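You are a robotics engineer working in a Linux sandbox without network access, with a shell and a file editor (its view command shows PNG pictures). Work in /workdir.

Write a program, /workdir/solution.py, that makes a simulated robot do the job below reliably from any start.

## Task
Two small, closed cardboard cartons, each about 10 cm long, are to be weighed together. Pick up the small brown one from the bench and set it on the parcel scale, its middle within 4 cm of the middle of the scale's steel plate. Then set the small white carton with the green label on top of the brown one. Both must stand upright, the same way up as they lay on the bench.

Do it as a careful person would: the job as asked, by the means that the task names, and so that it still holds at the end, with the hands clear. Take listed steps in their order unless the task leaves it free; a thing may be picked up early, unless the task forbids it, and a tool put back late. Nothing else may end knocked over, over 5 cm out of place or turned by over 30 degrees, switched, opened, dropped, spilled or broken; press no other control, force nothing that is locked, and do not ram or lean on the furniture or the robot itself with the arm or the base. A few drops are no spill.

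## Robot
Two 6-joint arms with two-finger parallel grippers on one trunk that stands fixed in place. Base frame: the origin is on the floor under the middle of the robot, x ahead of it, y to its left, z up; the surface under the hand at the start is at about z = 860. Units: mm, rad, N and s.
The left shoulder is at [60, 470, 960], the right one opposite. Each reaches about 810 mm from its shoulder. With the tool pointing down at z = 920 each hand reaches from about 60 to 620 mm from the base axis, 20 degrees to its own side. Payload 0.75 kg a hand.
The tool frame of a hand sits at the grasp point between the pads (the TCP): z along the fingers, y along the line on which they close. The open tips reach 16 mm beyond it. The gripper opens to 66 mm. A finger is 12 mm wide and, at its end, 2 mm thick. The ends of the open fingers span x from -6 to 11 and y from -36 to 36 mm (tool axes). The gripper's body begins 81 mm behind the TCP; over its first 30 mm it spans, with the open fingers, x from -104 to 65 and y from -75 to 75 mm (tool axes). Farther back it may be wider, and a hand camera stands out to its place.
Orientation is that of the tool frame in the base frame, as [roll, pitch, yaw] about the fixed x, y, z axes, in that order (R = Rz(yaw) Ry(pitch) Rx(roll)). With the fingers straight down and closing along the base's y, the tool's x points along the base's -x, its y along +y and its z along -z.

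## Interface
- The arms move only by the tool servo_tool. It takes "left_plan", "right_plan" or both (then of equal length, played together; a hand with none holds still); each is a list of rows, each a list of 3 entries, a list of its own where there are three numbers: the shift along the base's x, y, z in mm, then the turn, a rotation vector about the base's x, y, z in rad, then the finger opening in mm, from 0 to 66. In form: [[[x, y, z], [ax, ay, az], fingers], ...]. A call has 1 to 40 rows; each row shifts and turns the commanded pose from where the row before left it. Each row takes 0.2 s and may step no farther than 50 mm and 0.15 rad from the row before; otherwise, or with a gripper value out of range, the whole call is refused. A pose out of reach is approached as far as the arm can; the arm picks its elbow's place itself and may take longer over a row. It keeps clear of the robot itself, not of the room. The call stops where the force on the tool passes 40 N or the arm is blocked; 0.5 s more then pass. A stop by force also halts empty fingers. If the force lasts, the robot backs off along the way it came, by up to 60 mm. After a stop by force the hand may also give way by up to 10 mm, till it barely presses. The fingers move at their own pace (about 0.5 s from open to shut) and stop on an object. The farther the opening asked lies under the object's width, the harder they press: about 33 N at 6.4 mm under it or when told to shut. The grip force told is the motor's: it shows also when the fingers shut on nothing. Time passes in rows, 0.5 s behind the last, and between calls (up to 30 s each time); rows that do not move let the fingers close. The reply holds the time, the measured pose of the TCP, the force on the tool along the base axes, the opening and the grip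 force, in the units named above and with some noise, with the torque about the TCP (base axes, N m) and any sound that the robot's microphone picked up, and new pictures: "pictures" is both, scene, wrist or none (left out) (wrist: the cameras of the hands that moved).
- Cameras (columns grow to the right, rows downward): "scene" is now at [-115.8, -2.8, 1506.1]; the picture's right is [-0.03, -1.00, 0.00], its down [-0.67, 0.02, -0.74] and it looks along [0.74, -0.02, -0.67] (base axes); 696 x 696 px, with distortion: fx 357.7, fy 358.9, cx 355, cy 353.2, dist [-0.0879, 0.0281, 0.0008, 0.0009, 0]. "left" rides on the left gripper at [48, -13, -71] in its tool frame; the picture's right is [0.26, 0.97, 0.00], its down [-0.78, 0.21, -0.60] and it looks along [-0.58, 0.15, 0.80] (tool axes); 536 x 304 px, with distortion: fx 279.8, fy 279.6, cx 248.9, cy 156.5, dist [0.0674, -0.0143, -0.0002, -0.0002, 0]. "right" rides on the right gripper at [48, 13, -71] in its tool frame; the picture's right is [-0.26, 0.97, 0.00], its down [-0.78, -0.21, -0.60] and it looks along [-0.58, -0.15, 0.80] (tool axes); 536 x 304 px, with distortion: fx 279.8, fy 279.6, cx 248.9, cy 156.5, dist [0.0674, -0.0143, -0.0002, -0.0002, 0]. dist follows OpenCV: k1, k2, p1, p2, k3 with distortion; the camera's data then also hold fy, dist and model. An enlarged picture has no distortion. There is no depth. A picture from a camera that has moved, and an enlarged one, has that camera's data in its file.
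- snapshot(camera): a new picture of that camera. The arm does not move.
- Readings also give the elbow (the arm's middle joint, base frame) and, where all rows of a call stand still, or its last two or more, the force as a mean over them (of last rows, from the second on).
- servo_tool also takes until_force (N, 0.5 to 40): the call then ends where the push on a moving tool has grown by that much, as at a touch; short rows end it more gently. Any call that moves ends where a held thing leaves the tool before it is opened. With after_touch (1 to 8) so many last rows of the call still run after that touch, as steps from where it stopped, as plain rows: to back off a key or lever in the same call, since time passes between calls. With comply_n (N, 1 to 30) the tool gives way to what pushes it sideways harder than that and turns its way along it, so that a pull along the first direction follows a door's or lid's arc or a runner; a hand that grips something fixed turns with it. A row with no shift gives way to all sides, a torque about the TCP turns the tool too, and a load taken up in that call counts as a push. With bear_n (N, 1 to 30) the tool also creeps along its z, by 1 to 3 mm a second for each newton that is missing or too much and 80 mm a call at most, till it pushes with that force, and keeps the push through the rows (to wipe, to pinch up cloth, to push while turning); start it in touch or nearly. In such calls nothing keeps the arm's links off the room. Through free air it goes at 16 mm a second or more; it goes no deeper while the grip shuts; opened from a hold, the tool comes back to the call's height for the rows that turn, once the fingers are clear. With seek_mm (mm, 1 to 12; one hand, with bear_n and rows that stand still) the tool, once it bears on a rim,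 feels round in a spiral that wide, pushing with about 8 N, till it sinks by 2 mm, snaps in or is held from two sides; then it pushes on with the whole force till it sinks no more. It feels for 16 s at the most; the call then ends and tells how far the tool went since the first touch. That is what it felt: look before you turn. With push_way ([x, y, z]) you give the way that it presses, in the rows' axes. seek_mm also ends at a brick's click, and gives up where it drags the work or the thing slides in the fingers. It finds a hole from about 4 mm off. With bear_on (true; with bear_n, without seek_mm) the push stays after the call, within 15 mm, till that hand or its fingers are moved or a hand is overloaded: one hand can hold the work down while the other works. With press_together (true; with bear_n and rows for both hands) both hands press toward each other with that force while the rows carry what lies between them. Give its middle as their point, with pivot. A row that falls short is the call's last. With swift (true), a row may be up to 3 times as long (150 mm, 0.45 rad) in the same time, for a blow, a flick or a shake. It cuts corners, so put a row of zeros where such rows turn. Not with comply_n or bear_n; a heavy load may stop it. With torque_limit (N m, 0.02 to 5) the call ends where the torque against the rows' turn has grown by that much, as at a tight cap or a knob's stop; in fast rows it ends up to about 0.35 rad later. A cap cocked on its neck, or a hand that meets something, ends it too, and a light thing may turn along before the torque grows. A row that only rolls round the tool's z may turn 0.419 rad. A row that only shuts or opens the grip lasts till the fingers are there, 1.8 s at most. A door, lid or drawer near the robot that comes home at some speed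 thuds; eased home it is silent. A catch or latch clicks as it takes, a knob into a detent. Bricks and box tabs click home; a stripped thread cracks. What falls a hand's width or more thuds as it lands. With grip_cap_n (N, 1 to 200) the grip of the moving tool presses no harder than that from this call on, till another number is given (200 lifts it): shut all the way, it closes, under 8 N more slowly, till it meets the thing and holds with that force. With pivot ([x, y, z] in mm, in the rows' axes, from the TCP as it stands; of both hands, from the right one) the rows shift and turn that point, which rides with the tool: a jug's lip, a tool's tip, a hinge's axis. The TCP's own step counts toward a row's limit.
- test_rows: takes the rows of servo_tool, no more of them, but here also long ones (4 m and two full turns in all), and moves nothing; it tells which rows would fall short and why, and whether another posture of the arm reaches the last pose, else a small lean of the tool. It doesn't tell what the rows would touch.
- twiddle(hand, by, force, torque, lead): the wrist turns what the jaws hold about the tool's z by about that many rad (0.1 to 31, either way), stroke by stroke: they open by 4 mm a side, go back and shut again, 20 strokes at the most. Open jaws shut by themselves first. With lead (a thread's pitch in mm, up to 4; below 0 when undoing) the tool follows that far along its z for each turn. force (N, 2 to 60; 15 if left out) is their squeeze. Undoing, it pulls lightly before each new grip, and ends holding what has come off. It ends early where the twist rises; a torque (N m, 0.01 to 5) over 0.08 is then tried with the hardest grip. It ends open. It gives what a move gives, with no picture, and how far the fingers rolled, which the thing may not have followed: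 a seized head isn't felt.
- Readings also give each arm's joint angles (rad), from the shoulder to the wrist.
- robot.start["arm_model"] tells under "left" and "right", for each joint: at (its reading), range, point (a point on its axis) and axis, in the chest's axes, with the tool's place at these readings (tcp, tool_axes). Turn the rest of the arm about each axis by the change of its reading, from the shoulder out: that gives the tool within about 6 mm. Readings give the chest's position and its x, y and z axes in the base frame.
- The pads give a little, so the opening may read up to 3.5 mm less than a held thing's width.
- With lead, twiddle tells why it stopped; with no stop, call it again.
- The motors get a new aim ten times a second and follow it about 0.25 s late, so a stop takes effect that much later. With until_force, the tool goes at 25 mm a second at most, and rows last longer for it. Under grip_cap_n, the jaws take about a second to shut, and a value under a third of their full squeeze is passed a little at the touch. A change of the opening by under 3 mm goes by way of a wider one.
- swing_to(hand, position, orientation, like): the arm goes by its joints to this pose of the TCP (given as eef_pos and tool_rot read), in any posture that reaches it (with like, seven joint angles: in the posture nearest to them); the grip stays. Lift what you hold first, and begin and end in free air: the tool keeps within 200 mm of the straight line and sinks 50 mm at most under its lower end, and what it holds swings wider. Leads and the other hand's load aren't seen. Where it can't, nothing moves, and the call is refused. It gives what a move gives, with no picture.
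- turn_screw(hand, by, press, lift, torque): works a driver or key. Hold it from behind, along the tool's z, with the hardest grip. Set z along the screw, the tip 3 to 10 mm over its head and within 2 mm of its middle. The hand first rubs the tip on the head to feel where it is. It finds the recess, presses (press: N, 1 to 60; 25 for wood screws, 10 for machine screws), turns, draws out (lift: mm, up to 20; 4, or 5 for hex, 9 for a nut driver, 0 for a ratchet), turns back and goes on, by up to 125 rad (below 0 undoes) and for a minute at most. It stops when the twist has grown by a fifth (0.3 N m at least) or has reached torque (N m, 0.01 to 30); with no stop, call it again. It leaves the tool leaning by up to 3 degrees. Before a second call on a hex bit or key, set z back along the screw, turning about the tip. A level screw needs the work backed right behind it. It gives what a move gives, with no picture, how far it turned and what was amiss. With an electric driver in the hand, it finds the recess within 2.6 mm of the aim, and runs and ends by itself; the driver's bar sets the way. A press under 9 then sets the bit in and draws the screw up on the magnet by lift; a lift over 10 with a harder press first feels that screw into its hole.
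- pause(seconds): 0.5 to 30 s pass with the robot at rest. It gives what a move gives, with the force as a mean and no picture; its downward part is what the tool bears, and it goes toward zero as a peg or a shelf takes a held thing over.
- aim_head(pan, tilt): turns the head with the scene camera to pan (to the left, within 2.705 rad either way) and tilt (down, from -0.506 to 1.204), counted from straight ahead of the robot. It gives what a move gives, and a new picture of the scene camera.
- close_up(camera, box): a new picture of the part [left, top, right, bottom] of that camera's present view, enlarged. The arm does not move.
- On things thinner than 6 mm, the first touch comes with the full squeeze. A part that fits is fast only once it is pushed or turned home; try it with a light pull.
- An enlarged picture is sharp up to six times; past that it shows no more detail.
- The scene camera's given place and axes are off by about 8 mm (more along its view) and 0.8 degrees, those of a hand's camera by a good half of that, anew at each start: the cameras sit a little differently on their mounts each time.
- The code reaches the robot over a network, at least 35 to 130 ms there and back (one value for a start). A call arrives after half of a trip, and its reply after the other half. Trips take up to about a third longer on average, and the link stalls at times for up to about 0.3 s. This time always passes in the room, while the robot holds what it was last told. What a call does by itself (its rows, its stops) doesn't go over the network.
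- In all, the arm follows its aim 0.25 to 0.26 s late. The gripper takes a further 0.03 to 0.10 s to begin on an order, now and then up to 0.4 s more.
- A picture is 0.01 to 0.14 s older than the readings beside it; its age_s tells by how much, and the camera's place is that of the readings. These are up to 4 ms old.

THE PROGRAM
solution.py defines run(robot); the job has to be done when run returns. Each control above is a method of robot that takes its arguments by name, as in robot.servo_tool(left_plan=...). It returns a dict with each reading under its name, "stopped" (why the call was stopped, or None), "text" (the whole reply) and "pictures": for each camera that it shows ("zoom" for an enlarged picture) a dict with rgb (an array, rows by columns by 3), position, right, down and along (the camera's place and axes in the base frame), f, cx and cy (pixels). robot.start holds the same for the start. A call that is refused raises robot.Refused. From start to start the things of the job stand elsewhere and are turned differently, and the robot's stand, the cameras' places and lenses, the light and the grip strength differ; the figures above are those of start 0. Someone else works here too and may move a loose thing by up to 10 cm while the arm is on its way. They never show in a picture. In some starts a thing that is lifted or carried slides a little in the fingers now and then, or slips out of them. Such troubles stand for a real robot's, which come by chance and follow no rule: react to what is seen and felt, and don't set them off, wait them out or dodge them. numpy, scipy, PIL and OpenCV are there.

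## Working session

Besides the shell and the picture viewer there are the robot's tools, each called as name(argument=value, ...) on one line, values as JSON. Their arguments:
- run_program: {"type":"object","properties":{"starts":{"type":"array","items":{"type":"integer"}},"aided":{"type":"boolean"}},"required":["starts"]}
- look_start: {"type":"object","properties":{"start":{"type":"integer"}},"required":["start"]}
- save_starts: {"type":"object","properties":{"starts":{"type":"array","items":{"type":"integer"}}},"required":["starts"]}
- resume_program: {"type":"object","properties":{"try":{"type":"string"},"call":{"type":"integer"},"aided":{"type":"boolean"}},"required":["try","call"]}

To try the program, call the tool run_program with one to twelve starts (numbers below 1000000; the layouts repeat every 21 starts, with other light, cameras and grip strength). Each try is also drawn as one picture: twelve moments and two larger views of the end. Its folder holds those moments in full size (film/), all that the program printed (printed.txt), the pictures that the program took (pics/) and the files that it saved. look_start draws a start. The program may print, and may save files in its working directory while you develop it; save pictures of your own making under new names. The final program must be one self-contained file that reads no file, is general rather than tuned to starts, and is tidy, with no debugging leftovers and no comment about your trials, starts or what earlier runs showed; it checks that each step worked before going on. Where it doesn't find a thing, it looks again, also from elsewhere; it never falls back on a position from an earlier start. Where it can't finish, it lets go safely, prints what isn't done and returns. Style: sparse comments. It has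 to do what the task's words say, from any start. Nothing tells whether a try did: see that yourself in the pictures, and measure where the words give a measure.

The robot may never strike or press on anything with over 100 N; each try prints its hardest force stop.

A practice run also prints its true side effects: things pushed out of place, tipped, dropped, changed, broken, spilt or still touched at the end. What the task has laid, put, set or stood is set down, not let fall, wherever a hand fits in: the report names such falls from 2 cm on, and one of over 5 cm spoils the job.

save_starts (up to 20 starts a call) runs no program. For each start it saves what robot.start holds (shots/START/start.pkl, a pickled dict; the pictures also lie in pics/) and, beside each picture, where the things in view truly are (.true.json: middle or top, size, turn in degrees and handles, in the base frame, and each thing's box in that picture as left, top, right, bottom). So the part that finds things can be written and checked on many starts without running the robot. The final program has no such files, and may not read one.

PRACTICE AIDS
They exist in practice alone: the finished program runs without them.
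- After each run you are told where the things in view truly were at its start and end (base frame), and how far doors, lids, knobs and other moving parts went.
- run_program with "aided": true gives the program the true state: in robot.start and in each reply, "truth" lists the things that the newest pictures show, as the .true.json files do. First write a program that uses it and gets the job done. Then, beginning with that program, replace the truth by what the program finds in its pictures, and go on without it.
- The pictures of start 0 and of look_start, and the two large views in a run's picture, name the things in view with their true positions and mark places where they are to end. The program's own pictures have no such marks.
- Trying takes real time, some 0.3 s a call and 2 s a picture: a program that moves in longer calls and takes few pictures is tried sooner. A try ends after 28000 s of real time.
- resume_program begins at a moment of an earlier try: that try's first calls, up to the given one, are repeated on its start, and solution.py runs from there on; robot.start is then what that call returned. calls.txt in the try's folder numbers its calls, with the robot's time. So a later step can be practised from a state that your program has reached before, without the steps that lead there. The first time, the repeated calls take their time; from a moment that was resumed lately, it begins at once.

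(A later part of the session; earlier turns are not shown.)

View /workdir/work/m.png

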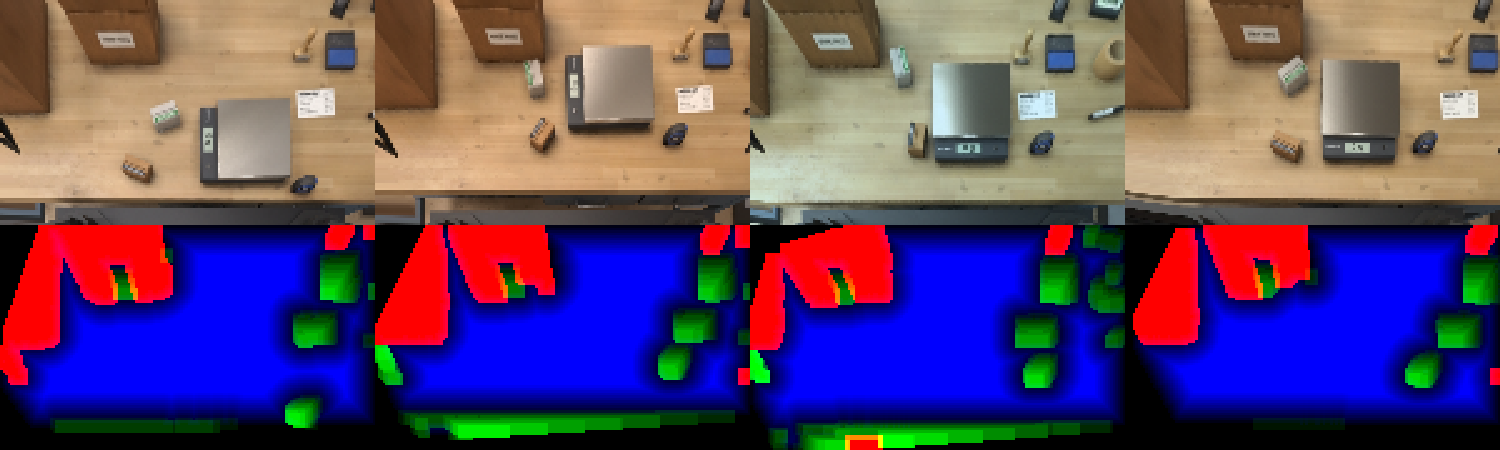

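```bash
cd /workdir && ls src work && wc -l src/* && cat src/00_head.py src/02_geom.py src/03_lid.py
```

```text
src:
00_head.py
01_print.py
02_geom.py
03_lid.py
04_handcam.py
05_plate.py
06_head.py
07_arm.py
08_plan.py

work:
a1.py
a2.py
a3.py
a4.py
a5.py
ascii.txt
build.py
cm.py
fing.py
kin.py
m.png
m0.png
m1.png
m2.png
m3.png
mkascii.py
mkascii2.py
print2.py
rect.pkl
rect2.pkl
t1.py
t2.py
t3.py
t4.py
tmpl.py
   28 src/00_head.py
   34 src/01_print.py
   88 src/02_geom.py
  117 src/03_lid.py
   83 src/04_handcam.py
   59 src/05_plate.py
  143 src/06_head.py
  221 src/07_arm.py
   70 src/08_plan.py
  843 total
"""Stacks the brown and the white carton on the parcel scale.

The head camera finds the scale and the cartons; a hand camera steers each grasp. Where no single arm
reaches both a carton and its goal, one arm sets it on the bench for the other.
Units are mm and rad; poses are 4x4 matrices.
"""
from collections import namedtuple
from itertools import product

import cv2
import numpy as np
from scipy.ndimage import distance_transform_edt
from scipy.optimize import least_squares
from scipy.spatial.transform import Rotation

CARTON = np.array([100.0, 60.0, 45.0])
LID = CARTON[2] + 1
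BENCH_Z = 860.0
PLATE = np.array([290.0, 270.0])
PLATE_Z = BENCH_Z + 56
PLATE_RIM = 10.0
PANEL_DEPTH = 65.0
SIDE = {"left": 1, "right": -1}
OPEN = 66.0
GRASP_DEPTH = 17.0
CARRY_HEIGHT = 24.0
RELAY_COST = 2.5



class Failure(Exception):
    pass


def pose(position=(0, 0, 0), rotation=np.eye(3)):
    T = np.eye(4)
    T[:3, :3], T[:3, 3] = rotation, position
    return T


def turn(vector):
    return Rotation.from_rotvec(vector).as_matrix()


def rotvec(R):
    return Rotation.from_matrix(R[:3, :3]).as_rotvec()


def level(x, y, z, yaw):
    return pose((x, y, z), turn([0, 0, yaw]))


def yaw_of(T):
    return np.arctan2(T[1, 0], T[0, 0])


def lean_of(T):
    return np.arccos(np.clip(T[2, 2], -1, 1))


def wrap(angle, period=2 * np.pi):
    return (angle + period / 2) % period - period / 2


def apply(T, points):
    return np.asarray(points, float) @ T[:3, :3].T + T[:3, 3]


def grid(xs, ys, z=0.0):
    X, Y = np.meshgrid(xs, ys)
    return np.stack([X, Y, np.full_like(X, z, dtype=float)], -1)


def blur(image, sigma):
    return cv2.GaussianBlur(image.astype(np.float32), (0, 0), sigma, borderType=cv2.BORDER_CONSTANT)


inv = np.linalg.inv
norm = np.linalg.norm


class View:
    """A picture with its camera; `hidden` marks pixels that the robot's own fingers cover."""

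    def __init__(self, picture, T=None):
        self.rgb = np.asarray(picture["rgb"], np.float32)
        axes = np.array([picture["right"], picture["down"], picture["along"]]).T
        self.T = pose(picture["position"], turn(rotvec(axes))) if T is None else T
        self.f = np.array([picture["f"], picture.get("fy", picture["f"])])
        self.centre = np.array([picture["cx"], picture["cy"]])
        self.dist = picture.get("dist", np.zeros(5))
        self.hidden = np.zeros(self.rgb.shape[:2], np.uint8)

    def pixels(self, points):
        q = apply(inv(self.T), points)
        x, y = np.moveaxis(np.clip(q[..., :2] / np.maximum(q[..., 2:], 1e-3), -1.6, 1.6), -1, 0)
        k1, k2, p1, p2, k3 = self.dist
        r = x * x + y * y
        radial = 1 + r * (k1 + r * (k2 + r * k3))
        return self.centre + self.f * np.stack([x * radial + 2 * p1 * x * y + p2 * (r + 2 * x * x),
                                                y * radial + 2 * p2 * x * y + p1 * (r + 2 * y * y)], -1)

    def sample(self, points):
        """Colours at a 2-D array of points, and where they are in view."""
        uv = self.pixels(points).astype(np.float32)
        colours = cv2.remap(self.rgb, uv, None, cv2.INTER_LINEAR, borderMode=cv2.BORDER_REPLICATE)
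        return colours, cv2.remap(1 - self.hidden, uv, None, cv2.INTER_NEAREST).astype(np.float32)

    def flatten(self, T, xs, ys, fine=2):
        """The plane z = 0 of T as a picture, averaged over the cells around xs, ys."""
        step = xs[1] - xs[0]
        sub = ((np.arange(fine) + 0.5) / fine - 0.5) * step
        colours, seen = self.sample(apply(T, grid((xs[:, None] + sub).ravel(), (ys[:, None] + sub).ravel())))
        size = (len(xs), len(ys))
        return (cv2.resize(colours, size, interpolation=cv2.INTER_AREA),
                (cv2.resize(seen, size, interpolation=cv2.INTER_AREA) > 0.99).astype(np.float32))


class Carton:
    """Finds a carton by its lid. Its frame lies in the middle of the lid, x along it, the label towards +y."""

    LABEL, LABEL_Y = (90.0, 16.9), 18.9
    XS, YS = np.arange(-47.5, 48), np.arange(-12.5, 11)

    def __init__(self, name, art, card, label):
        self.name = name
        rows = [[SHADES.index(c) / 9 for c in row.ljust(76)] for row in art.split("\n")[1:-1]]
        ink = np.zeros((len(self.YS), len(self.XS)), np.float32)
        ink[6:20, 10:86] = rows[::-1]
        across = np.clip(self.LABEL[1] / 2 + 0.5 - abs(self.YS), 0, 1)[:, None]
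        ground = across * np.clip(self.LABEL[0] / 2 + 0.5 - abs(self.XS), 0, 1)
        rim = (1 - across) * (self.YS > 0)[:, None] + 0 * ground
        self.layers = np.dstack([ink, ground, rim, np.ones_like(ink)]).astype(np.float32)
        self.inside = (abs(self.YS) < 7)[:, None] & (abs(self.XS) < 42)
        self.core = (self.YS < 7)[:, None] & (abs(self.XS) < 42)
        lid = np.zeros((56, 96, 3), np.float32) + card
        lid[34:] += ((ground[..., None] * np.subtract(label, card) + ink[..., None] * np.subtract(245, label))[:22])
        lid[27:29] *= 0.55
        self.lid = lid.astype(np.float32)

    def candidates(self, view, planes, reach, cell, count):
        """Best lid poses found by shifting each of the given poses in its own plane."""
        model = self.features(cv2.resize(self.lid, None, fx=1 / cell, fy=1 / cell, interpolation=cv2.INTER_AREA))
        h, w = model.shape[:2]
        n = int(reach / cell)
        xs, ys = [(np.arange(size + 2 * n) - n - (size - 1) / 2) * cell for size in (w, h)]
        found = []
        for T in planes:
            image, seen = view.flatten(T, xs, ys)
            score = masked_correlation(self.features(image), seen, model)
            for _ in range(2):
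                i, j = np.unravel_index(score.argmax(), score.shape)
                found.append((float(score[i, j]), T @ pose(((j - n) * cell, (i - n) * cell, 0))))
                cv2.circle(score, (int(j), int(i)), int(25 / cell), -1, -1)
        found.sort(key=lambda item: -item[0])
        return found[:count]

    @staticmethod
    def features(image):
        log = np.log(cv2.GaussianBlur(image, (0, 0), 0.8) + 20)
        return 2 * log - 1.2 * log.mean(2, keepdims=True)

    def fit(self, view, guess, lean_sd=0.1, blurs=(3, 2, 2, 1.4, 1.4, 1, 1, 0.7, 0.7, 0.7)):
        """Fits the label to the picture in all six freedoms. Returns the pose and how well the print agrees."""
        to_label = pose((0, self.LABEL_Y, 0))
        T = start = guess @ to_label
        P = grid(self.XS, self.YS)
        prior = 1 / np.array([40, 40, 25, lean_sd, lean_sd, 0.3]) ** 2
        for sigma in blurs:
            image, seen = view.flatten(T, self.XS, self.YS, 3)
            ray = P - (inv(T) @ view.T)[:3, 3]
            if seen[self.inside].mean() < 0.2 or ray[0, 0, 2] > -5:
                return guess, 0.0
            cover = blur(seen, sigma)[..., None] + 1e-6
            image, layers = [blur(a * seen[..., None], sigma) / cover for a in (image, self.layers)]
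            use = cv2.erode(seen, np.ones((3, 3)), borderValue=0) > 0
            if sigma < 1.2:
                use &= self.core
            colours = np.linalg.lstsq(layers[use], image[use], rcond=1e-4)[0]
            model = layers @ colours
            gy, gx = [g[use] for g in np.gradient((model + image) / 2, axis=(0, 1))]
            x, y, slope = P[use][:, :1], P[use][:, 1:2], (ray[..., :2] / ray[..., 2:])[use]
            gz = -(gx * slope[:, :1] + gy * slope[:, 1:])
            J = np.stack([gx, gy, gz, gz * y, -gz * x, gy * x - gx * y], -1).reshape(-1, 6)
            residual = (model - image)[use]
            size = norm(residual, axis=1)
            spread = 1.5 * np.median(size) + 2
            weight = np.repeat(1 / (1 + (size / (2 * spread)) ** 2), 3) / (spread * 4 * sigma) ** 2
            off = inv(start) @ T
            step = np.linalg.solve(J.T @ (J * weight[:, None]) + np.diag(prior),
                                   J.T @ (weight * residual.ravel()) - prior * np.r_[off[:3, 3], rotvec(off)])
            T = T @ pose(step[:3], turn(step[3:]))
        text = use & self.inside
        if text.sum() < 100 or layers[text, 0].std() < 0.1 or colours[0].mean() < 40:
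            return guess, 0.0
        return T @ inv(to_label), float(np.corrcoef(image[text, 0], layers[text, 0])[0, 1])

    def search_near(self, view, guess, reach):
        planes = [guess @ pose((0, 0, dz), turn([0, pitch, yaw]))
                  for dz in (-10, 0, 10) for pitch in (-0.06, 0.06) for yaw in np.arange(-0.24, 0.25, 0.08)]
        best = guess, 0.0
        for _, T in self.candidates(view, planes, reach, 2, 12):
            best = max(best, self.fit(view, T), key=lambda item: item[1])
            if best[1] > 0.93:
                break
        return best


def masked_correlation(image, seen, model):
    """Normalised correlation of a colour model with the seen part of an image, at every shift."""
    h, w = model.shape[:2]
    model = model - model.mean((0, 1))

    def slide(a, b):
        return cv2.matchTemplate(np.ascontiguousarray(a), np.ascontiguousarray(b), cv2.TM_CCORR)

    def total(a):
        sums = cv2.integral(a, sdepth=cv2.CV_64F)
        return sums[h:, w:] - sums[:-h, w:] - sums[h:, :-w] + sums[:-h, :-w]

    image = (image - image.mean((0, 1))) * seen[..., None]
    n = np.maximum(total(seen), 1)
    image_sum = total(image)
    model_sum = np.dstack([slide(seen, model[..., c]) for c in range(3)])
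    both = slide(image, model) - (image_sum * model_sum).sum(2) / n
    image_var = total((image ** 2).sum(2)) - (image_sum ** 2).sum(2) / n
    model_var = slide(seen, (model ** 2).sum(2)) - (model_sum ** 2).sum(2) / n
    score = both / np.sqrt(np.maximum(image_var, 0.3 * model_var).clip(1e-3) * model_var.clip(1e-3))
    return (score * np.clip(n / (0.5 * h * w), 0, 1)).astype(np.float32)


BROWN = Carton("brown", BROWN_PRINT, card=(174, 138, 96), label=(70, 71, 74))
WHITE = Carton("white", WHITE_PRINT, card=(181, 177, 168), label=(62, 117, 68))
```

```bash
cd /workdir && cat src/04_handcam.py src/05_plate.py src/06_head.py
```

```text
class HandCamera:
    """A hand's camera. Its place on the gripper is measured from the outline of the open fingers."""

    # Outer, end and inner edge of a finger in tool axes, y counted from its pad.
    EDGES = np.array([[[14.59, 13.44, -12], [9.26, 2.5, 14]],
                      [[8.5, -0.44, 15.96], [-0.7, 0.22, 14.15]],
                      [[-1.29, 0.15, 13], [-14.88, 3.86, -25]]])

    def __init__(self, side):
        along, right = np.array([-0.577, 0.153 * side, 0.8023]), np.array([0.256 * side, 0.9667, 0])
        self.nominal = pose((48, -13 * side, -71), turn(rotvec(np.array([right, np.cross(along, right), along]).T)))
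        self.error = np.zeros(6)
        self.backdrop = None
        self.quality = 0.0

    def mount(self, error=None):
        e = self.error if error is None else error
        return pose(self.nominal[:3, 3] + e[:3], turn(e[3:]) @ self.nominal[:3, :3])

    def edges(self, gap):
        edges = self.EDGES + [0, gap / 2, 0]
        return np.concatenate([edges, (edges * [1, -1, 1])[::-1, ::-1]])

    def calibrate(self, picture, gap):
        view = View(picture)
        grey = cv2.GaussianBlur(view.rgb.mean(2), (0, 0), 0.7)
        # The fingers are dark in every picture; what lies behind them is bright in at least one.
        self.backdrop = grey if self.backdrop is None else np.maximum(self.backdrop, grey)
        edges = self.edges(gap)
        runs = np.repeat(edges[:, 1] - edges[:, 0], 10, 0)
        points = np.repeat(edges[:, 0], 10, 0) + runs * np.tile(np.linspace(0.15, 0.85, 10), 6)[:, None]

        def outline(error):
            view.T = self.mount(error)
            uv = view.pixels(points)
            run = view.pixels(points + 0.01 * runs) - uv
            return uv, run[:, ::-1] * [-1, 1] / norm(run, axis=1, keepdims=True)

        def contrast(image, uv, out):
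            a, b = [cv2.remap(image, (uv + d).astype(np.float32), None, cv2.INTER_LINEAR,
                              borderMode=cv2.BORDER_REPLICATE) for d in (out, -out)]
            return a - b

        log = np.log(self.backdrop + 10)
        shifts = grid(np.arange(-48, 49, 3), np.arange(-48, 49, 3)).reshape(-1, 1, 3)[..., :2]
        trials = []
        for depth in range(-18, 19, 6):
            error = np.r_[self.nominal[:3, 2] * depth, 0, 0, 0]
            uv, out = outline(error)
            score = contrast(log, uv + shifts, 3 * out).clip(-0.3, 0.5).mean(1)
            trials.append((score.max(), error, uv + shifts[score.argmax()]))
        _, error, target = max(trials, key=lambda trial: trial[0])
        prior = 1 / np.array([4, 4, 5, 0.006, 0.006, 0.006]) ** 2
        for span in (0, 0, 8, 5, 4, 3, 2, 2):
            uv, out = outline(error)
            if span:
                s = np.arange(-span, span + 0.1, 0.25)
                rise = contrast(self.backdrop, uv[:, None] + s[:, None] * out[:, None], 0.75 * out[:, None])
                peak = rise.max(1, keepdims=True)
                share = (rise - peak / 2).clip(0) * (abs(s - s[rise.argmax(1), None]) < 2) + 1e-9
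                miss = share @ s / share.sum(1)
                weight = (peak[:, 0] > 12) / (1 + (4 * miss / span) ** 2)
            else:
                miss, weight = ((target - uv) * out).sum(1), np.full(len(uv), 0.1)
            J = np.stack([((outline(error + d)[0] - uv) * out).sum(1) / 1e-4 for d in np.eye(6) * 1e-4], 1)
            error = error + np.linalg.solve(J.T @ (J * weight[:, None]) / 0.4 + np.diag(prior),
                                            J.T @ (weight * miss) / 0.4 - prior * error)
        if weight.mean() > self.quality:
            self.error, self.quality = error, weight.mean()

    def view(self, picture, tool, gap):
        if gap > OPEN - 1 and self.quality < 0.9:
            self.calibrate(picture, gap)
        view = View(picture, self.mount())
        for finger in self.edges(gap).reshape(2, 6, 3):
            uv = view.pixels(finger)
            ends = [uv[a] + (uv[a] - uv[b]) * 3 for a, b in ((5, 4), (0, 1))]
            cv2.fillPoly(view.hidden, [np.vstack([uv, ends]).round().astype(np.int32)], 1)
        view.hidden = cv2.dilate(view.hidden, np.ones((7, 7)))
        view.T = tool @ view.T
        return view


def plate_candidates(view, centre, reach, yaws):
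    """Rectangles of the plate's size that have an edge along each side, best first."""
    cell = 3.0
    span = np.arange(-reach - 180, reach + 180, cell)
    half = (PLATE / 2 / cell).round().astype(int)
    found = []
    for yaw in yaws:
        T = level(centre[0], centre[1], PLATE_Z - 2, yaw)
        image, seen = view.flatten(T, span, span, 1)
        log = np.log(cv2.GaussianBlur(image, (0, 0), 0.8) + 25)
        log = 3 * log - 2 * log.mean(2, keepdims=True)
        gy, gx = [norm(g, axis=2) * cv2.erode(seen, np.ones((5, 5))) for g in np.gradient(log, axis=(0, 1))]
        ends = cv2.dilate(cv2.blur(np.tanh((gx - gy).clip(0) / 0.07), (1, 2 * half[1] - 8)), np.ones((1, 5)))
        sides = cv2.dilate(cv2.blur(np.tanh((gy - gx).clip(0) / 0.07), (2 * half[0] - 8, 1)), np.ones((5, 1)))
        four = np.array([np.roll(ends, s * half[0], 1) for s in (1, -1)]
                        + [np.roll(sides, s * half[1], 0) for s in (1, -1)])
        inner = cv2.blur(np.tanh((gx + gy) / 0.1), tuple(2 * half - 14))
        score = (four.mean(0) + four.min(0)) / 2 - inner
        score[abs(span) > reach] = score[:, abs(span) > reach] = -1
        i, j = np.unravel_index(cv2.blur(score, (3, 3)).argmax(), score.shape)
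        found.append((float(score[i, j]), T @ pose((span[j], span[i], 2))))
    return sorted(found, key=lambda item: -item[0])


def fit_plate(view, T):
    """Draws the plate's outline onto the edges in the picture. Returns the pose and the share found of each side."""
    along = np.linspace(-0.42, 0.42, 24)
    out = np.repeat([[1, 0, 0], [-1, 0, 0], [0, 1, 0], [0, -1, 0]], len(along), 0)
    rim = (out / 2 + out[:, [1, 0, 2]] * np.tile(along, 4)[:, None]) * np.r_[PLATE, 0]
    rise = 0.0
    for span in (16, 12, 8, 5, 4, 3):
        eye = (inv(T) @ view.T)[:3, 3]
        points = rim - np.outer(((eye - rim) * out).sum(1) > 0, [0, 0, PLATE_RIM])
        s = np.arange(-span - 2, span + 2.1, 0.5)
        colours, seen = view.sample(apply(T, points[:, None] + s[:, None] * out[:, None]))
        log = np.log(cv2.blur(colours, (1, 1)) + 25)
        step = norm(log[:, 8:] - log[:, :-8], axis=2) * seen[:, 4:-4]
        share = (step - 0.7 * step.max(1, keepdims=True)).clip(0) * (abs(s[4:-4] - s[4 + step.argmax(1), None]) < 3)
        miss = share @ s[4:-4] / (share.sum(1) + 1e-9)
        weight = (step.max(1) > 0.07) / (1 + (3 * miss / span) ** 2) ** 2
        ray = points - eye
        J = np.c_[out[:, :2], -(out * ray).sum(1) / ray[:, 2], np.cross(points, out)[:, 2]]
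        prior = np.array([1e-3, 1e-3, 4e-3, 1])
        move = np.linalg.solve(J.T @ (J * weight[:, None]) + np.diag(prior),
                               J.T @ (weight * miss) - prior * [0, 0, rise, 0])
        rise += move[2]
        T = T @ level(*move)
    return T, ((step.max(1) > 0.07) & (abs(miss) < 2)).reshape(4, -1).mean(1)


def face_panel(view, T):
    """Turns the plate's frame so that +y points to the dark panel with the display."""
    def darkness(side):
        strip = grid(np.linspace(-125, 125, 30), side * (PLATE[1] / 2 + np.linspace(35, 55, 5)), -20)
        colours = view.sample(apply(T, strip))[0]
        return -np.median(colours[..., 0])
    return T if darkness(1) > darkness(-1) else T @ level(0, 0, 0, np.pi)


class Sighting:
    """Something level, as the head camera saw it, and the height at which it must be."""

    def __init__(self, head, T, z, range_sd):
        self.head, self.raw, self.z, self.range_sd = head, inv(head.fix) @ T, z, range_sd
        self.felt = None

    def place(self, fix):
        eye, T = apply(fix, self.head.eye), fix @ self.raw
        ray = T[:3, 3] - eye
        stretch = (self.z - eye[2]) / ray[2]
        return level(*(eye + stretch * ray), yaw_of(T)), (stretch - 1) * norm(ray)

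    @property
    def T(self):
        return self.place(self.head.fix)[0]


class Head:
    """The scene camera. Its error is worked out from known heights and from where the hands found things."""

    def __init__(self, robot):
        self.robot = robot
        self.aim(0.0, 0.8)

    def aim(self, pan, tilt):
        self.fix, self.sightings = np.eye(4), []
        self.picture = self.robot.aim_head(pan=pan, tilt=tilt)["pictures"]["scene"]
        self.eye = np.array(self.picture["position"], float)

    def view(self, picture=None):
        view = View(picture or self.picture)
        view.T = self.fix @ view.T
        return view

    def snapshot(self):
        self.picture = self.robot.snapshot(camera="scene")["pictures"]["scene"]

    def zoom(self, point, radius):
        whole = self.view()
        size = np.array(whole.rgb.shape[1::-1])
        half = int(np.clip(radius * whole.f[0] / norm(point - self.eye), size[0] / 12, size.min() / 2))
        u, v = np.clip(whole.pixels(point), half, size - half).astype(int).tolist()
        reply = self.robot.close_up(camera="scene", box=[u - half, v - half, u + half, v + half])
        return self.view(reply["pictures"]["zoom"])

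    def note(self, T, z, range_sd):
        self.sightings.append(Sighting(self, T, z, range_sd))
        return self.sightings[-1]

    def calibrate(self):
        def fix_of(error):
            return pose(self.eye + error[:3], turn(error[3:])) @ pose(-self.eye)

        def residuals(error):
            out = list(error / [9, 8, 9, 0.014, 0.014, 0.014])
            for sighting in self.sightings:
                T, miss = sighting.place(fix_of(error))
                out.append(miss / sighting.range_sd)
                if sighting.felt is not None:
                    out.extend((T[:2, 3] - sighting.felt) / 6)
            return out

        self.fix = fix_of(least_squares(residuals, np.zeros(6), x_scale=[1, 1, 1, 1e-3, 1e-3, 1e-3],
                                        loss="soft_l1", f_scale=2).x)


class Block:
    """An upright box, given by the pose of its top and its size."""

    def __init__(self, top, size):
        self.half = np.asarray(size) / 2
        self.T = top @ pose((0, 0, -self.half[2]))
        self.top = top[2, 3]

    def corners(self):
        return apply(self.T, self.half * np.array(list(product((-1, 1), repeat=3))))

    def distance(self, points, axes=3):
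        q = (abs(apply(inv(self.T), points)) - self.half)[..., :axes]
        return norm(q.clip(0), axis=-1) + q.max(-1).clip(None, 0)


def scale_block(plate):
    return Block(plate @ pose((0, PANEL_DEPTH / 2, 0)), (PLATE[0], PLATE[1] + PANEL_DEPTH, PLATE_Z - BENCH_Z))


class Room:
    """What stands on the bench: known blocks, and columns wherever the picture shows something other than wood."""

    CELL = 10.0
    XS, YS, ZS = np.arange(100, 1000, CELL), np.arange(-700, 800, CELL), np.arange(0, 270, CELL)
    TALL = 14

    def __init__(self, view, blocks, moving):
        self.blocks = blocks
        floor = grid(self.XS, self.YS, BENCH_Z)
        log = np.log(cv2.medianBlur(view.rgb, 3) + 10)
        middle = view.sample(grid(np.arange(250, 700, 10), np.arange(-400, 500, 10), BENCH_Z))[0]
        log -= np.median(np.log(middle + 10), axis=(0, 1))
        warmth = log[..., 0] - log[..., 2]
        wood = (log.mean(2) > -0.38) & (warmth > -0.33) & (warmth < 0.25)
        known, own = np.zeros((2,) + wood.shape, np.uint8)
        for mask, group in ((known, blocks), (own, [moving])):
            for block in group:
                cv2.fillConvexPoly(mask, cv2.convexHull(view.pixels(block.corners()).round().astype(np.int32)), 1)
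        known, own = [cv2.dilate(mask, np.ones((13, 13))) > 0 for mask in (known, own)]
        other = cv2.morphologyEx((~(wood | known | own)).astype(np.uint8), cv2.MORPH_OPEN, np.ones((5, 5)))

        def lookup(mask, z):
            return cv2.remap(mask.astype(np.uint8), view.pixels(floor + [0, 0, z]).astype(np.float32), None,
                             cv2.INTER_NEAREST)

        bare = cv2.morphologyEx(lookup(wood, 0), cv2.MORPH_OPEN, np.ones((5, 5)))
        bench = cv2.fillConvexPoly(np.zeros_like(bare), cv2.convexHull(cv2.findNonZero(bare)), 1)
        solid = np.cumprod([lookup(other, z) * bench for z in self.ZS], 0).astype(np.uint8)
        self.free = self.CELL * distance_transform_edt(np.pad(bench * (1 - solid[0]), 1))[1:-1, 1:-1]
        tall = cv2.dilate(solid[self.TALL], np.ones((7, 7)))
        self.low = BENCH_Z + cv2.dilate((self.CELL * solid.sum(0) * (1 - tall)).astype(np.float32), np.ones((5, 5)))
        # Flaps of open boxes lean out over the bench.
        solid[self.TALL:] = tall
        solid[-1, 0, 0] = 1
        self.gap = self.CELL * distance_transform_edt(1 - solid)

    def at(self, field, points):
        index = (points[..., ::-1] - [BENCH_Z, self.YS[0], self.XS[0]]) / self.CELL
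        index = np.clip(index[..., -field.ndim:].round().astype(int), 0, np.array(field.shape) - 1)
        return field[tuple(np.moveaxis(index, -1, 0))]

    def crowding(self, points):
        """Cost of how near a set of hand points (last but one axis) comes to things."""
        near = np.min([block.distance(points).min(-1) for block in self.blocks], 0)
        near = np.minimum(near, points[..., 2].min(-1) - BENCH_Z + 5)
        return ((14 - near).clip(0) / 7) ** 2 + ((30 - self.at(self.gap, points).min(-1)).clip(0) / 12) ** 2

    def height(self, points):
        """The height to be cleared at and around these points."""
        height = self.at(self.low, points)
        for block in self.blocks:
            height = np.where(block.distance(points, 2) < 22, np.maximum(height, block.top), height)
        return height
```

```bash
cd /workdir && cat src/07_arm.py src/08_plan.py work/build.py work/cm.py
```

```text
DOWN = np.diag([-1.0, 1.0, -1.0])
UPPER_ARM, FOREARM, HAND = 305.9, 300.0, 200.0
REACH = 601.0
HAND_POINTS = np.array(
    [(x, s * min(35.5 + 0.42 * (14 - z), 66), z) for z in (16, 0, -15, -30, -45, -60) for s in (1, -1)
     for x in (9 + 0.2 * (14 - z), -1 - 0.36 * (14 - z))]
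    + list(product((-35, 35), (-75, -25, 25, 75), (-81, -111)))
    + [(x, y, z) for x, z in ((65, -65), (65, -90), (-70, -88), (-104, -95), (-104, -135)) for y in (-25, 25)]
    + list(product((-35, 35), (-35, 35), (-160, -230))), float)


def hand_points(tools, points=HAND_POINTS):
    return points @ np.swapaxes(tools[..., :3, :3], -1, -2) + tools[..., None, :3, 3]


def shifted(T, shift):
    T = T.copy()
    T[..., :3, 3] += shift
    return T


class Arm:
    """One arm. Poses are true ones as far as known; `skew` is how the hand is turned against its readings."""

    def __init__(self, robot, name):
        self.robot, self.name, self.side = robot, name, SIDE[name]
        self.shoulder = np.array([60.0, 470.0 * self.side, 960.0])
        self.camera = HandCamera(self.side)
        self.skew = np.eye(3)
        self.drift = np.zeros(3)
        self.opening = OPEN
        self.read(robot.start)
        self.restart()

    def read(self, reply):
        self.reply = reply
        self.reading = pose(reply[self.name + "_eef_pos"],
                            Rotation.from_euler("xyz", reply[self.name + "_tool_rot"]).as_matrix())
        self.gap = reply[self.name + "_finger_gap"]

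    def restart(self):
        self.command, self.aim, self.bias = self.reading, self.reading, np.zeros(6)

    @property
    def tool(self):
        return pose(self.reading[:3, 3], self.skew @ self.reading[:3, :3])

    @property
    def holding(self):
        return self.opening == 0 and abs(self.gap - CARTON[1] + 1.5) < 5

    def as_read(self, tools):
        tools = tools.copy()
        tools[..., :3, :3] = self.skew.T @ tools[..., :3, :3]
        return tools

    def wrist(self, tools):
        return tools[..., :3, 3] - HAND * tools[..., :3, 2] - self.shoulder

    def posture(self, tools):
        """Distance from shoulder to wrist, elbow place, wrist bend and wrist spin for these tool poses."""
        tools = self.as_read(tools)
        wrist = self.wrist(tools)
        span, out = norm(wrist, axis=-1), norm(wrist[..., :2], axis=-1)
        fold = np.arccos(np.clip((span ** 2 - UPPER_ARM ** 2 - FOREARM ** 2) / (2 * UPPER_ARM * FOREARM), -1, 1))
        slope = (np.arctan2(out, wrist[..., 2]) + fold
                 - np.arctan2(FOREARM * np.sin(fold), UPPER_ARM + FOREARM * np.cos(fold)))[..., None]
        forearm = np.concatenate([wrist[..., :2] / out[..., None] * np.sin(slope), np.cos(slope)], -1)
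        x, y, z = np.moveaxis((forearm[..., None] * tools[..., :3, :3]).sum(-2), -1, 0)
        return span, self.shoulder + wrist - FOREARM * forearm, np.arccos(z.clip(-1, 1)), np.arctan2(y, -x)

    def strain(self, tools):
        """Cost of holding these tool poses; infinite where the joints don't allow them."""
        span, _, bend, spin = self.posture(tools)
        cost = ((span - 555).clip(0) / 25) ** 2 + ((abs(spin) - 2).clip(0) / 0.6) ** 2 + ((0.7 - bend).clip(0) / 0.3) ** 2
        return np.where((span < REACH) & (span > 200) & (bend > 0.25) & (bend < 2.1) & (abs(spin) < 2.85), cost, np.inf)

    def within_reach(self, tools):
        wrist = self.wrist(self.as_read(tools))
        out = norm(wrist[..., :2], axis=-1, keepdims=True)
        excess = (out - np.sqrt((REACH + 2) ** 2 - wrist[..., 2:] ** 2)).clip(0)
        return shifted(tools, -wrist * [1, 1, 0] * excess / out)

    def play(self, tools, **options):
        """Sends one row for each pose. Returns whether all of them ran."""
        rows = []
        for T in tools:
            self.aim = self.as_read(self.within_reach(T))
            command = pose(self.aim[:3, 3] + self.bias[:3], turn(self.bias[3:]) @ self.aim[:3, :3])
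            shift, spin = command[:3, 3] - self.command[:3, 3], rotvec(command @ inv(self.command))
            n = int(max(norm(shift) / 48, norm(spin) / 0.14)) + 1
            rows += [[(shift / n).tolist(), (spin / n).tolist(), self.opening]] * n
            self.command = command
        for first in range(0, len(rows), 40):
            self.read(self.robot.servo_tool(**{self.name + "_plan": rows[first:first + 40]}, **options))
            trace(self, "play")  #DEV
            if self.reply["stopped"]:
                print(f"The {self.name} arm stopped: {self.reply['stopped']}")
                self.restart()
                return False
        return True

    def lag(self):
        return np.r_[self.aim[:3, 3] - self.reading[:3, 3], rotvec(self.aim @ inv(self.reading))]

    def correct(self, gain=0.9, except_along=np.zeros(3)):
        """Feeds what the soft joints fell short back into the command."""
        lag = self.lag()
        lag[:3] -= except_along * (lag[:3] @ except_along)
        limit = np.array([16, 16, 20, 0.06, 0.06, 0.06])
        self.bias = np.clip(self.bias + gain * lag, -limit, limit)

    def settle(self, target, tolerance=(3, 3, 3), tries=6):
        """Corrects until the hand is within the tolerance, given in tool axes."""
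        for _ in range(tries):
            if (abs(self.lag()[:3] @ target[:3, :3]) < tolerance).all() and norm(self.lag()[3:]) < 0.03:
                break
            self.correct()
            if not self.play([target]):
                return False
        return True

    def glide(self, target, step=12.0):
        """Straight to the target in one call."""
        start = pose(self.aim[:3, 3], self.skew @ self.aim[:3, :3])
        shift, spin = target[:3, 3] - start[:3, 3], rotvec(target @ inv(start))
        n = int(max(norm(shift) / step, norm(spin) / 0.05)) + 1
        return self.play([pose(start[:3, 3] + s * shift, turn(s * spin) @ start[:3, :3])
                          for s in np.arange(1, n + 1) / n])

    def creep(self, target, step, blocked=np.inf):
        """Straight to the target in steps, correcting sideways after each. Gives up when it lags by `blocked`."""
        shift = target[:3, 3] - self.aim[:3, 3]
        way = shift / (norm(shift) + 1e-9)
        n = int(norm(shift) / step) + 1
        for left in range(n - 1, -1, -1):
            if not self.glide(shifted(target, -shift * left / n)) or self.lag()[:3] @ way > blocked:
                return False
            if left:
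                self.correct(0.9, way)
        return True

    def grip(self, opening):
        self.opening = opening
        self.read(self.robot.servo_tool(**{self.name + "_plan": [[[0, 0, 0], [0, 0, 0], opening]] * 4}))

    def polar(self, T):
        wrist = self.wrist(T)
        azimuth = np.arctan2(wrist[1], wrist[0])
        angles = Rotation.from_matrix(turn([0, 0, -azimuth]) @ T[:3, :3] @ DOWN).as_euler("ZYX")
        return np.r_[azimuth, norm(wrist[:2]), wrist[2], angles]

    def sweep(self, start, end, bow):
        """Tool poses from start to end round the shoulder, drawn in by `bow` half-way."""
        s = np.linspace(0, 1, 160)
        q = self.polar(start) + np.outer(s, self.polar(end) - self.polar(start))
        q[:, 1] = np.maximum(q[:, 1] - bow * np.sin(np.pi * s), min(q[0, 1], q[-1, 1], 260))
        tools = np.tile(np.eye(4), (len(s), 1, 1))
        tools[:, :3, :3] = Rotation.from_euler("ZYX", q[:, 3:] + q[:, :1] * [1, 0, 0]).as_matrix() @ DOWN
        wrist = np.c_[q[:, 1] * np.cos(q[:, 0]), q[:, 1] * np.sin(q[:, 0]), q[:, 2]]
        return shifted(tools, self.shoulder + wrist + HAND * tools[:, :3, 2])

    def route(self, end, room, load=None):
        """A way to the end pose that rises over low things and passes tall ones."""
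        start = pose(self.aim[:3, 3], self.skew @ self.aim[:3, :3])
        if room is None:
            return self.sweep(start, end, 0)
        points = HAND_POINTS if load is None else np.vstack([HAND_POINTS, load])
        margin = 30 if load is None else CARRY_HEIGHT
        routes = []
        for bow in (0, 50, 100, 160):
            tools = self.sweep(start, end, bow)
            cloud = hand_points(tools, points)
            lift = (room.height(cloud) + margin - cloud[..., 2]).max(1).clip(0)
            run = np.r_[0, np.cumsum(norm(np.diff(cloud[..., :2], axis=0), axis=2).max(1))]
            lift = (lift - 1.2 * (abs(run - run[:, None]) - 12).clip(0)).max(1)
            tools = self.within_reach(shifted(tools, np.outer(lift, [0, 0, 1])))
            gap = room.at(room.gap, hand_points(tools, points)).min(1)
            rise, fall = [self.within_reach(shifted(np.tile(T, (20, 1, 1)), np.outer(np.linspace(0, up, 20), [0, 0, 1])))
                          for T, up in ((start, lift[0]), (end, lift[-1]))]
            routes.append((((45 - gap).clip(0) ** 2).mean() + bow / 5 + lift.mean() / 2,
                           np.concatenate([rise, tools, fall[::-1]])))
        return min(routes, key=lambda item: item[0])[1]

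    def travel(self, end, room, load=None, **options):
        tools = self.route(end, room, load)
        speed, spin = (42, 0.13) if load is None else (26, 0.09)
        turns = Rotation.from_matrix(tools[1:, :3, :3] @ np.swapaxes(tools[:-1, :3, :3], 1, 2)).magnitude()
        time = np.r_[0, np.cumsum(np.maximum(norm(np.diff(tools[:, :3, 3], axis=0), axis=1) / speed, turns / spin))]
        s = np.linspace(0, np.pi, int(time[-1] * np.pi / 2) + 3)[1:]
        self.bias *= 0 if load is None else 0.5
        return self.play(tools[np.searchsorted(time, time[-1] * (1 - np.cos(s)) / 2).clip(0, len(tools) - 1)], **options)

    def park(self, room):
        home = pose((230, 520 * self.side, 1080), self.skew @ DOWN)
        if norm(self.reading[:3, 3] - home[:3, 3]) < 25:
            return
        for _ in range(3):
            if self.travel(home, room):
                return
            self.glide(shifted(self.tool, (0, 0, 40)))
        raise Failure(f"the {self.name} arm is blocked")

    def look(self):
        self.read(self.robot.snapshot(camera=self.name))
        return self.camera.view(self.reply["pictures"][self.name], self.tool, self.gap)

    def sight(self, carton, expected, reach):
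        """Finds a level carton in the hand's picture and learns the hand's skew from it."""
        view = self.look()
        T, match = carton.fit(view, expected, 0.025) if reach < 40 else (None, 0)
        if match < 0.9:
            T, match = carton.search_near(view, expected, reach)
        error = expected[:3, :3] @ T[:3, :3].T
        trace(self, "sight", match=match, T=T, expected=expected)  #DEV
        if match < 0.8 or norm(rotvec(error @ self.skew)) > 0.25:
            return None
        self.skew = error @ self.skew
        return pose(self.reading[:3, 3] + error @ (T[:3, 3] - self.reading[:3, 3]), expected[:3, :3])


def grasp_pose(tilt, shift, depth, lean=0.0):
    """The tool in the frame of a lid, fingers closing across it and tilted towards its +x."""
    return pose((shift, 0, -depth), turn([lean, 0, 0]) @ turn([0, -tilt, 0]) @ DOWN)


def grasp_cost(tilt, shift, depth, lean=0.0):
    steep = (tilt / (0.6 if tilt > 0 else 0.45)) ** 2
    return steep + steep ** 2 / 2 + (shift / 15) ** 2 + (GRASP_DEPTH - depth) / 5 + (lean / 0.05) ** 2


GRASPS = list(product(np.radians(np.arange(-35, 58, 5)), (-24, -12, 0, 12, 24), (GRASP_DEPTH, 10), (0, -0.12, 0.12)))
GRASP_POSES = np.array([grasp_pose(*g) for g in GRASPS])
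GRASP_COSTS = np.array([grasp_cost(*g) for g in GRASPS])
PLAIN = np.array([g[1:] == (0, GRASP_DEPTH, 0) for g in GRASPS])
HALF_TURN = level(0, 0, 0, np.pi)
Move = namedtuple("Move", "cost arm pick grasp place final")


def costs(arm, room, lids, grasps, headroom=(30,)):
    """Cost of each grasp (last axis) on each lid pose, including the room needed to come from above."""
    tools = np.asarray(lids)[..., None, :, :] @ grasps
    cost = arm.strain(tools)
    for up in headroom:
        span = arm.posture(shifted(tools, (0, 0, up)))[0]
        cost += np.where(span < REACH + 12, ((span - 575).clip(0) / 20) ** 2, np.inf)
    fit = np.isfinite(cost)
    cloud = hand_points(tools[fit])
    cost[fit] += room.crowding(cloud) + ((30 - room.at(room.gap, cloud + [0, 0, 50]).min(-1)).clip(0) / 15) ** 2
    return cost


def plan(arms, room, lid, goals, headroom, shunned):
    """The next move: straight to one of the goal poses, or to a spot from where the other arm gets it there."""
    picks = [lid, lid @ HALF_TURN]
    pick, finish, moves = {}, {}, []
    for arm in arms:
        pick[arm] = costs(arm, room, picks, GRASP_POSES) + GRASP_COSTS
        for other, tool in shunned:
            if other is arm:
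                alike = (np.array(picks)[:, None] @ GRASP_POSES)[..., :3, :] - tool[:3]
                pick[arm] += 3 * np.exp(-(norm(alike * [4, 4, 4, 0.05], axis=(2, 3))) ** 2)
        finish[arm] = costs(arm, room, goals, GRASP_POSES, headroom)
        total = pick[arm].min(0) + finish[arm].min(0)
        g = total.argmin()
        moves.append(Move(total[g], arm, picks[pick[arm][:, g].argmin()], GRASPS[g],
                          goals[finish[arm][:, g].argmin()], True))
    spots = grid(np.arange(230, 620, 30), np.arange(-270, 330, 30), BENCH_Z + LID).reshape(-1, 3)
    spots = spots[np.min([block.distance(spots, 2) for block in room.blocks], 0) > 45]
    relays = np.array([[level(*spot, yaw) for yaw in np.arange(24) * np.pi / 12] for spot in spots])
    foot = hand_points(relays, grid((-50, 0, 50), (-30, 30)).reshape(-1, 3))
    space = np.min([block.distance(foot, 2) for block in room.blocks] + [room.at(room.free, foot) - 10], 0).min(-1)
    cramped = np.where(space > 18, ((55 - space).clip(0) / 20) ** 2, np.inf)
    relays, cramped = relays[np.isfinite(cramped).any(1)], cramped[np.isfinite(cramped).any(1)]
    for first, second in product(arms, arms):
        if len(relays) == 0 or min(move.cost for move in moves) < RELAY_COST + pick[first].min():
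            continue
        best = np.argsort(pick[first].min(0))[:5]
        put = costs(first, room, relays, GRASP_POSES[best]) + pick[first].min(0)[best]
        onward = (finish[second].min(0) + GRASP_COSTS)
        usable = np.flatnonzero(PLAIN)[np.argsort(onward[PLAIN])[:8]]
        take = (costs(second, room, relays, GRASP_POSES[usable]) + onward[usable]).min(-1)
        way = sum(norm(relays[..., :3, 3] - T[:3, 3], axis=-1) for T in (lid, goals[0]))
        total = put.min(-1) + np.minimum(take, np.roll(take, 12, 1)) + cramped + way / 400 + RELAY_COST
        i, j = np.unravel_index(total.argmin(), total.shape)
        g = best[put[i, j].argmin()]
        moves.append(Move(total[i, j], first, picks[pick[first][:, g].argmin()], GRASPS[g], relays[i, j], False))
    move = min(moves, key=lambda move: move.cost)
    return move if np.isfinite(move.cost) else None
import glob,sys
def source(dev=False):
    s=''.join(open(f).read() for f in sorted(glob.glob('/workdir/src/*.py')))
    if not dev: s=''.join(l for l in s.splitlines(True) if not l.rstrip().endswith('#DEV'))
    else: s+=open('/workdir/work/devtail.py').read()
    return s
if __name__=='__main__':
    open('/workdir/solution.py','w').write(source(len(sys.argv)>1))
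import pickle,cv2,numpy as np,glob,json
from scipy.spatial.transform import Rotation as Rot
np.set_printoptions(precision=2,suppress=True,linewidth=160)
def proj(p,P):
    R=np.array([p['right'],p['down'],p['along']]); q=(np.array(P)-p['position'])@R.T
    x=q[...,0]/q[...,2]; y=q[...,1]/q[...,2]; k=p.get('dist',np.zeros(5)); r=x*x+y*y; d=1+k[0]*r+k[1]*r*r
    return x*d*p['f']+p['cx'], y*d*p.get('fy',p['f'])+p['cy']
def Rz(a): return Rot.from_euler('z',a).as_matrix()
def load(d): return pickle.load(open(d+'/log.pkl','rb'))
from build import source
exec(compile(source(),'sol','exec'))
def toolpose(r,h): return pose(r[h+'_eef_pos'],Rotation.from_euler('xyz',r[h+'_tool_rot']).as_matrix())
def tpose(t): return level(t['centre'][0],t['centre'][1],t['centre'][2]+23,np.radians(t['yaw']))
```

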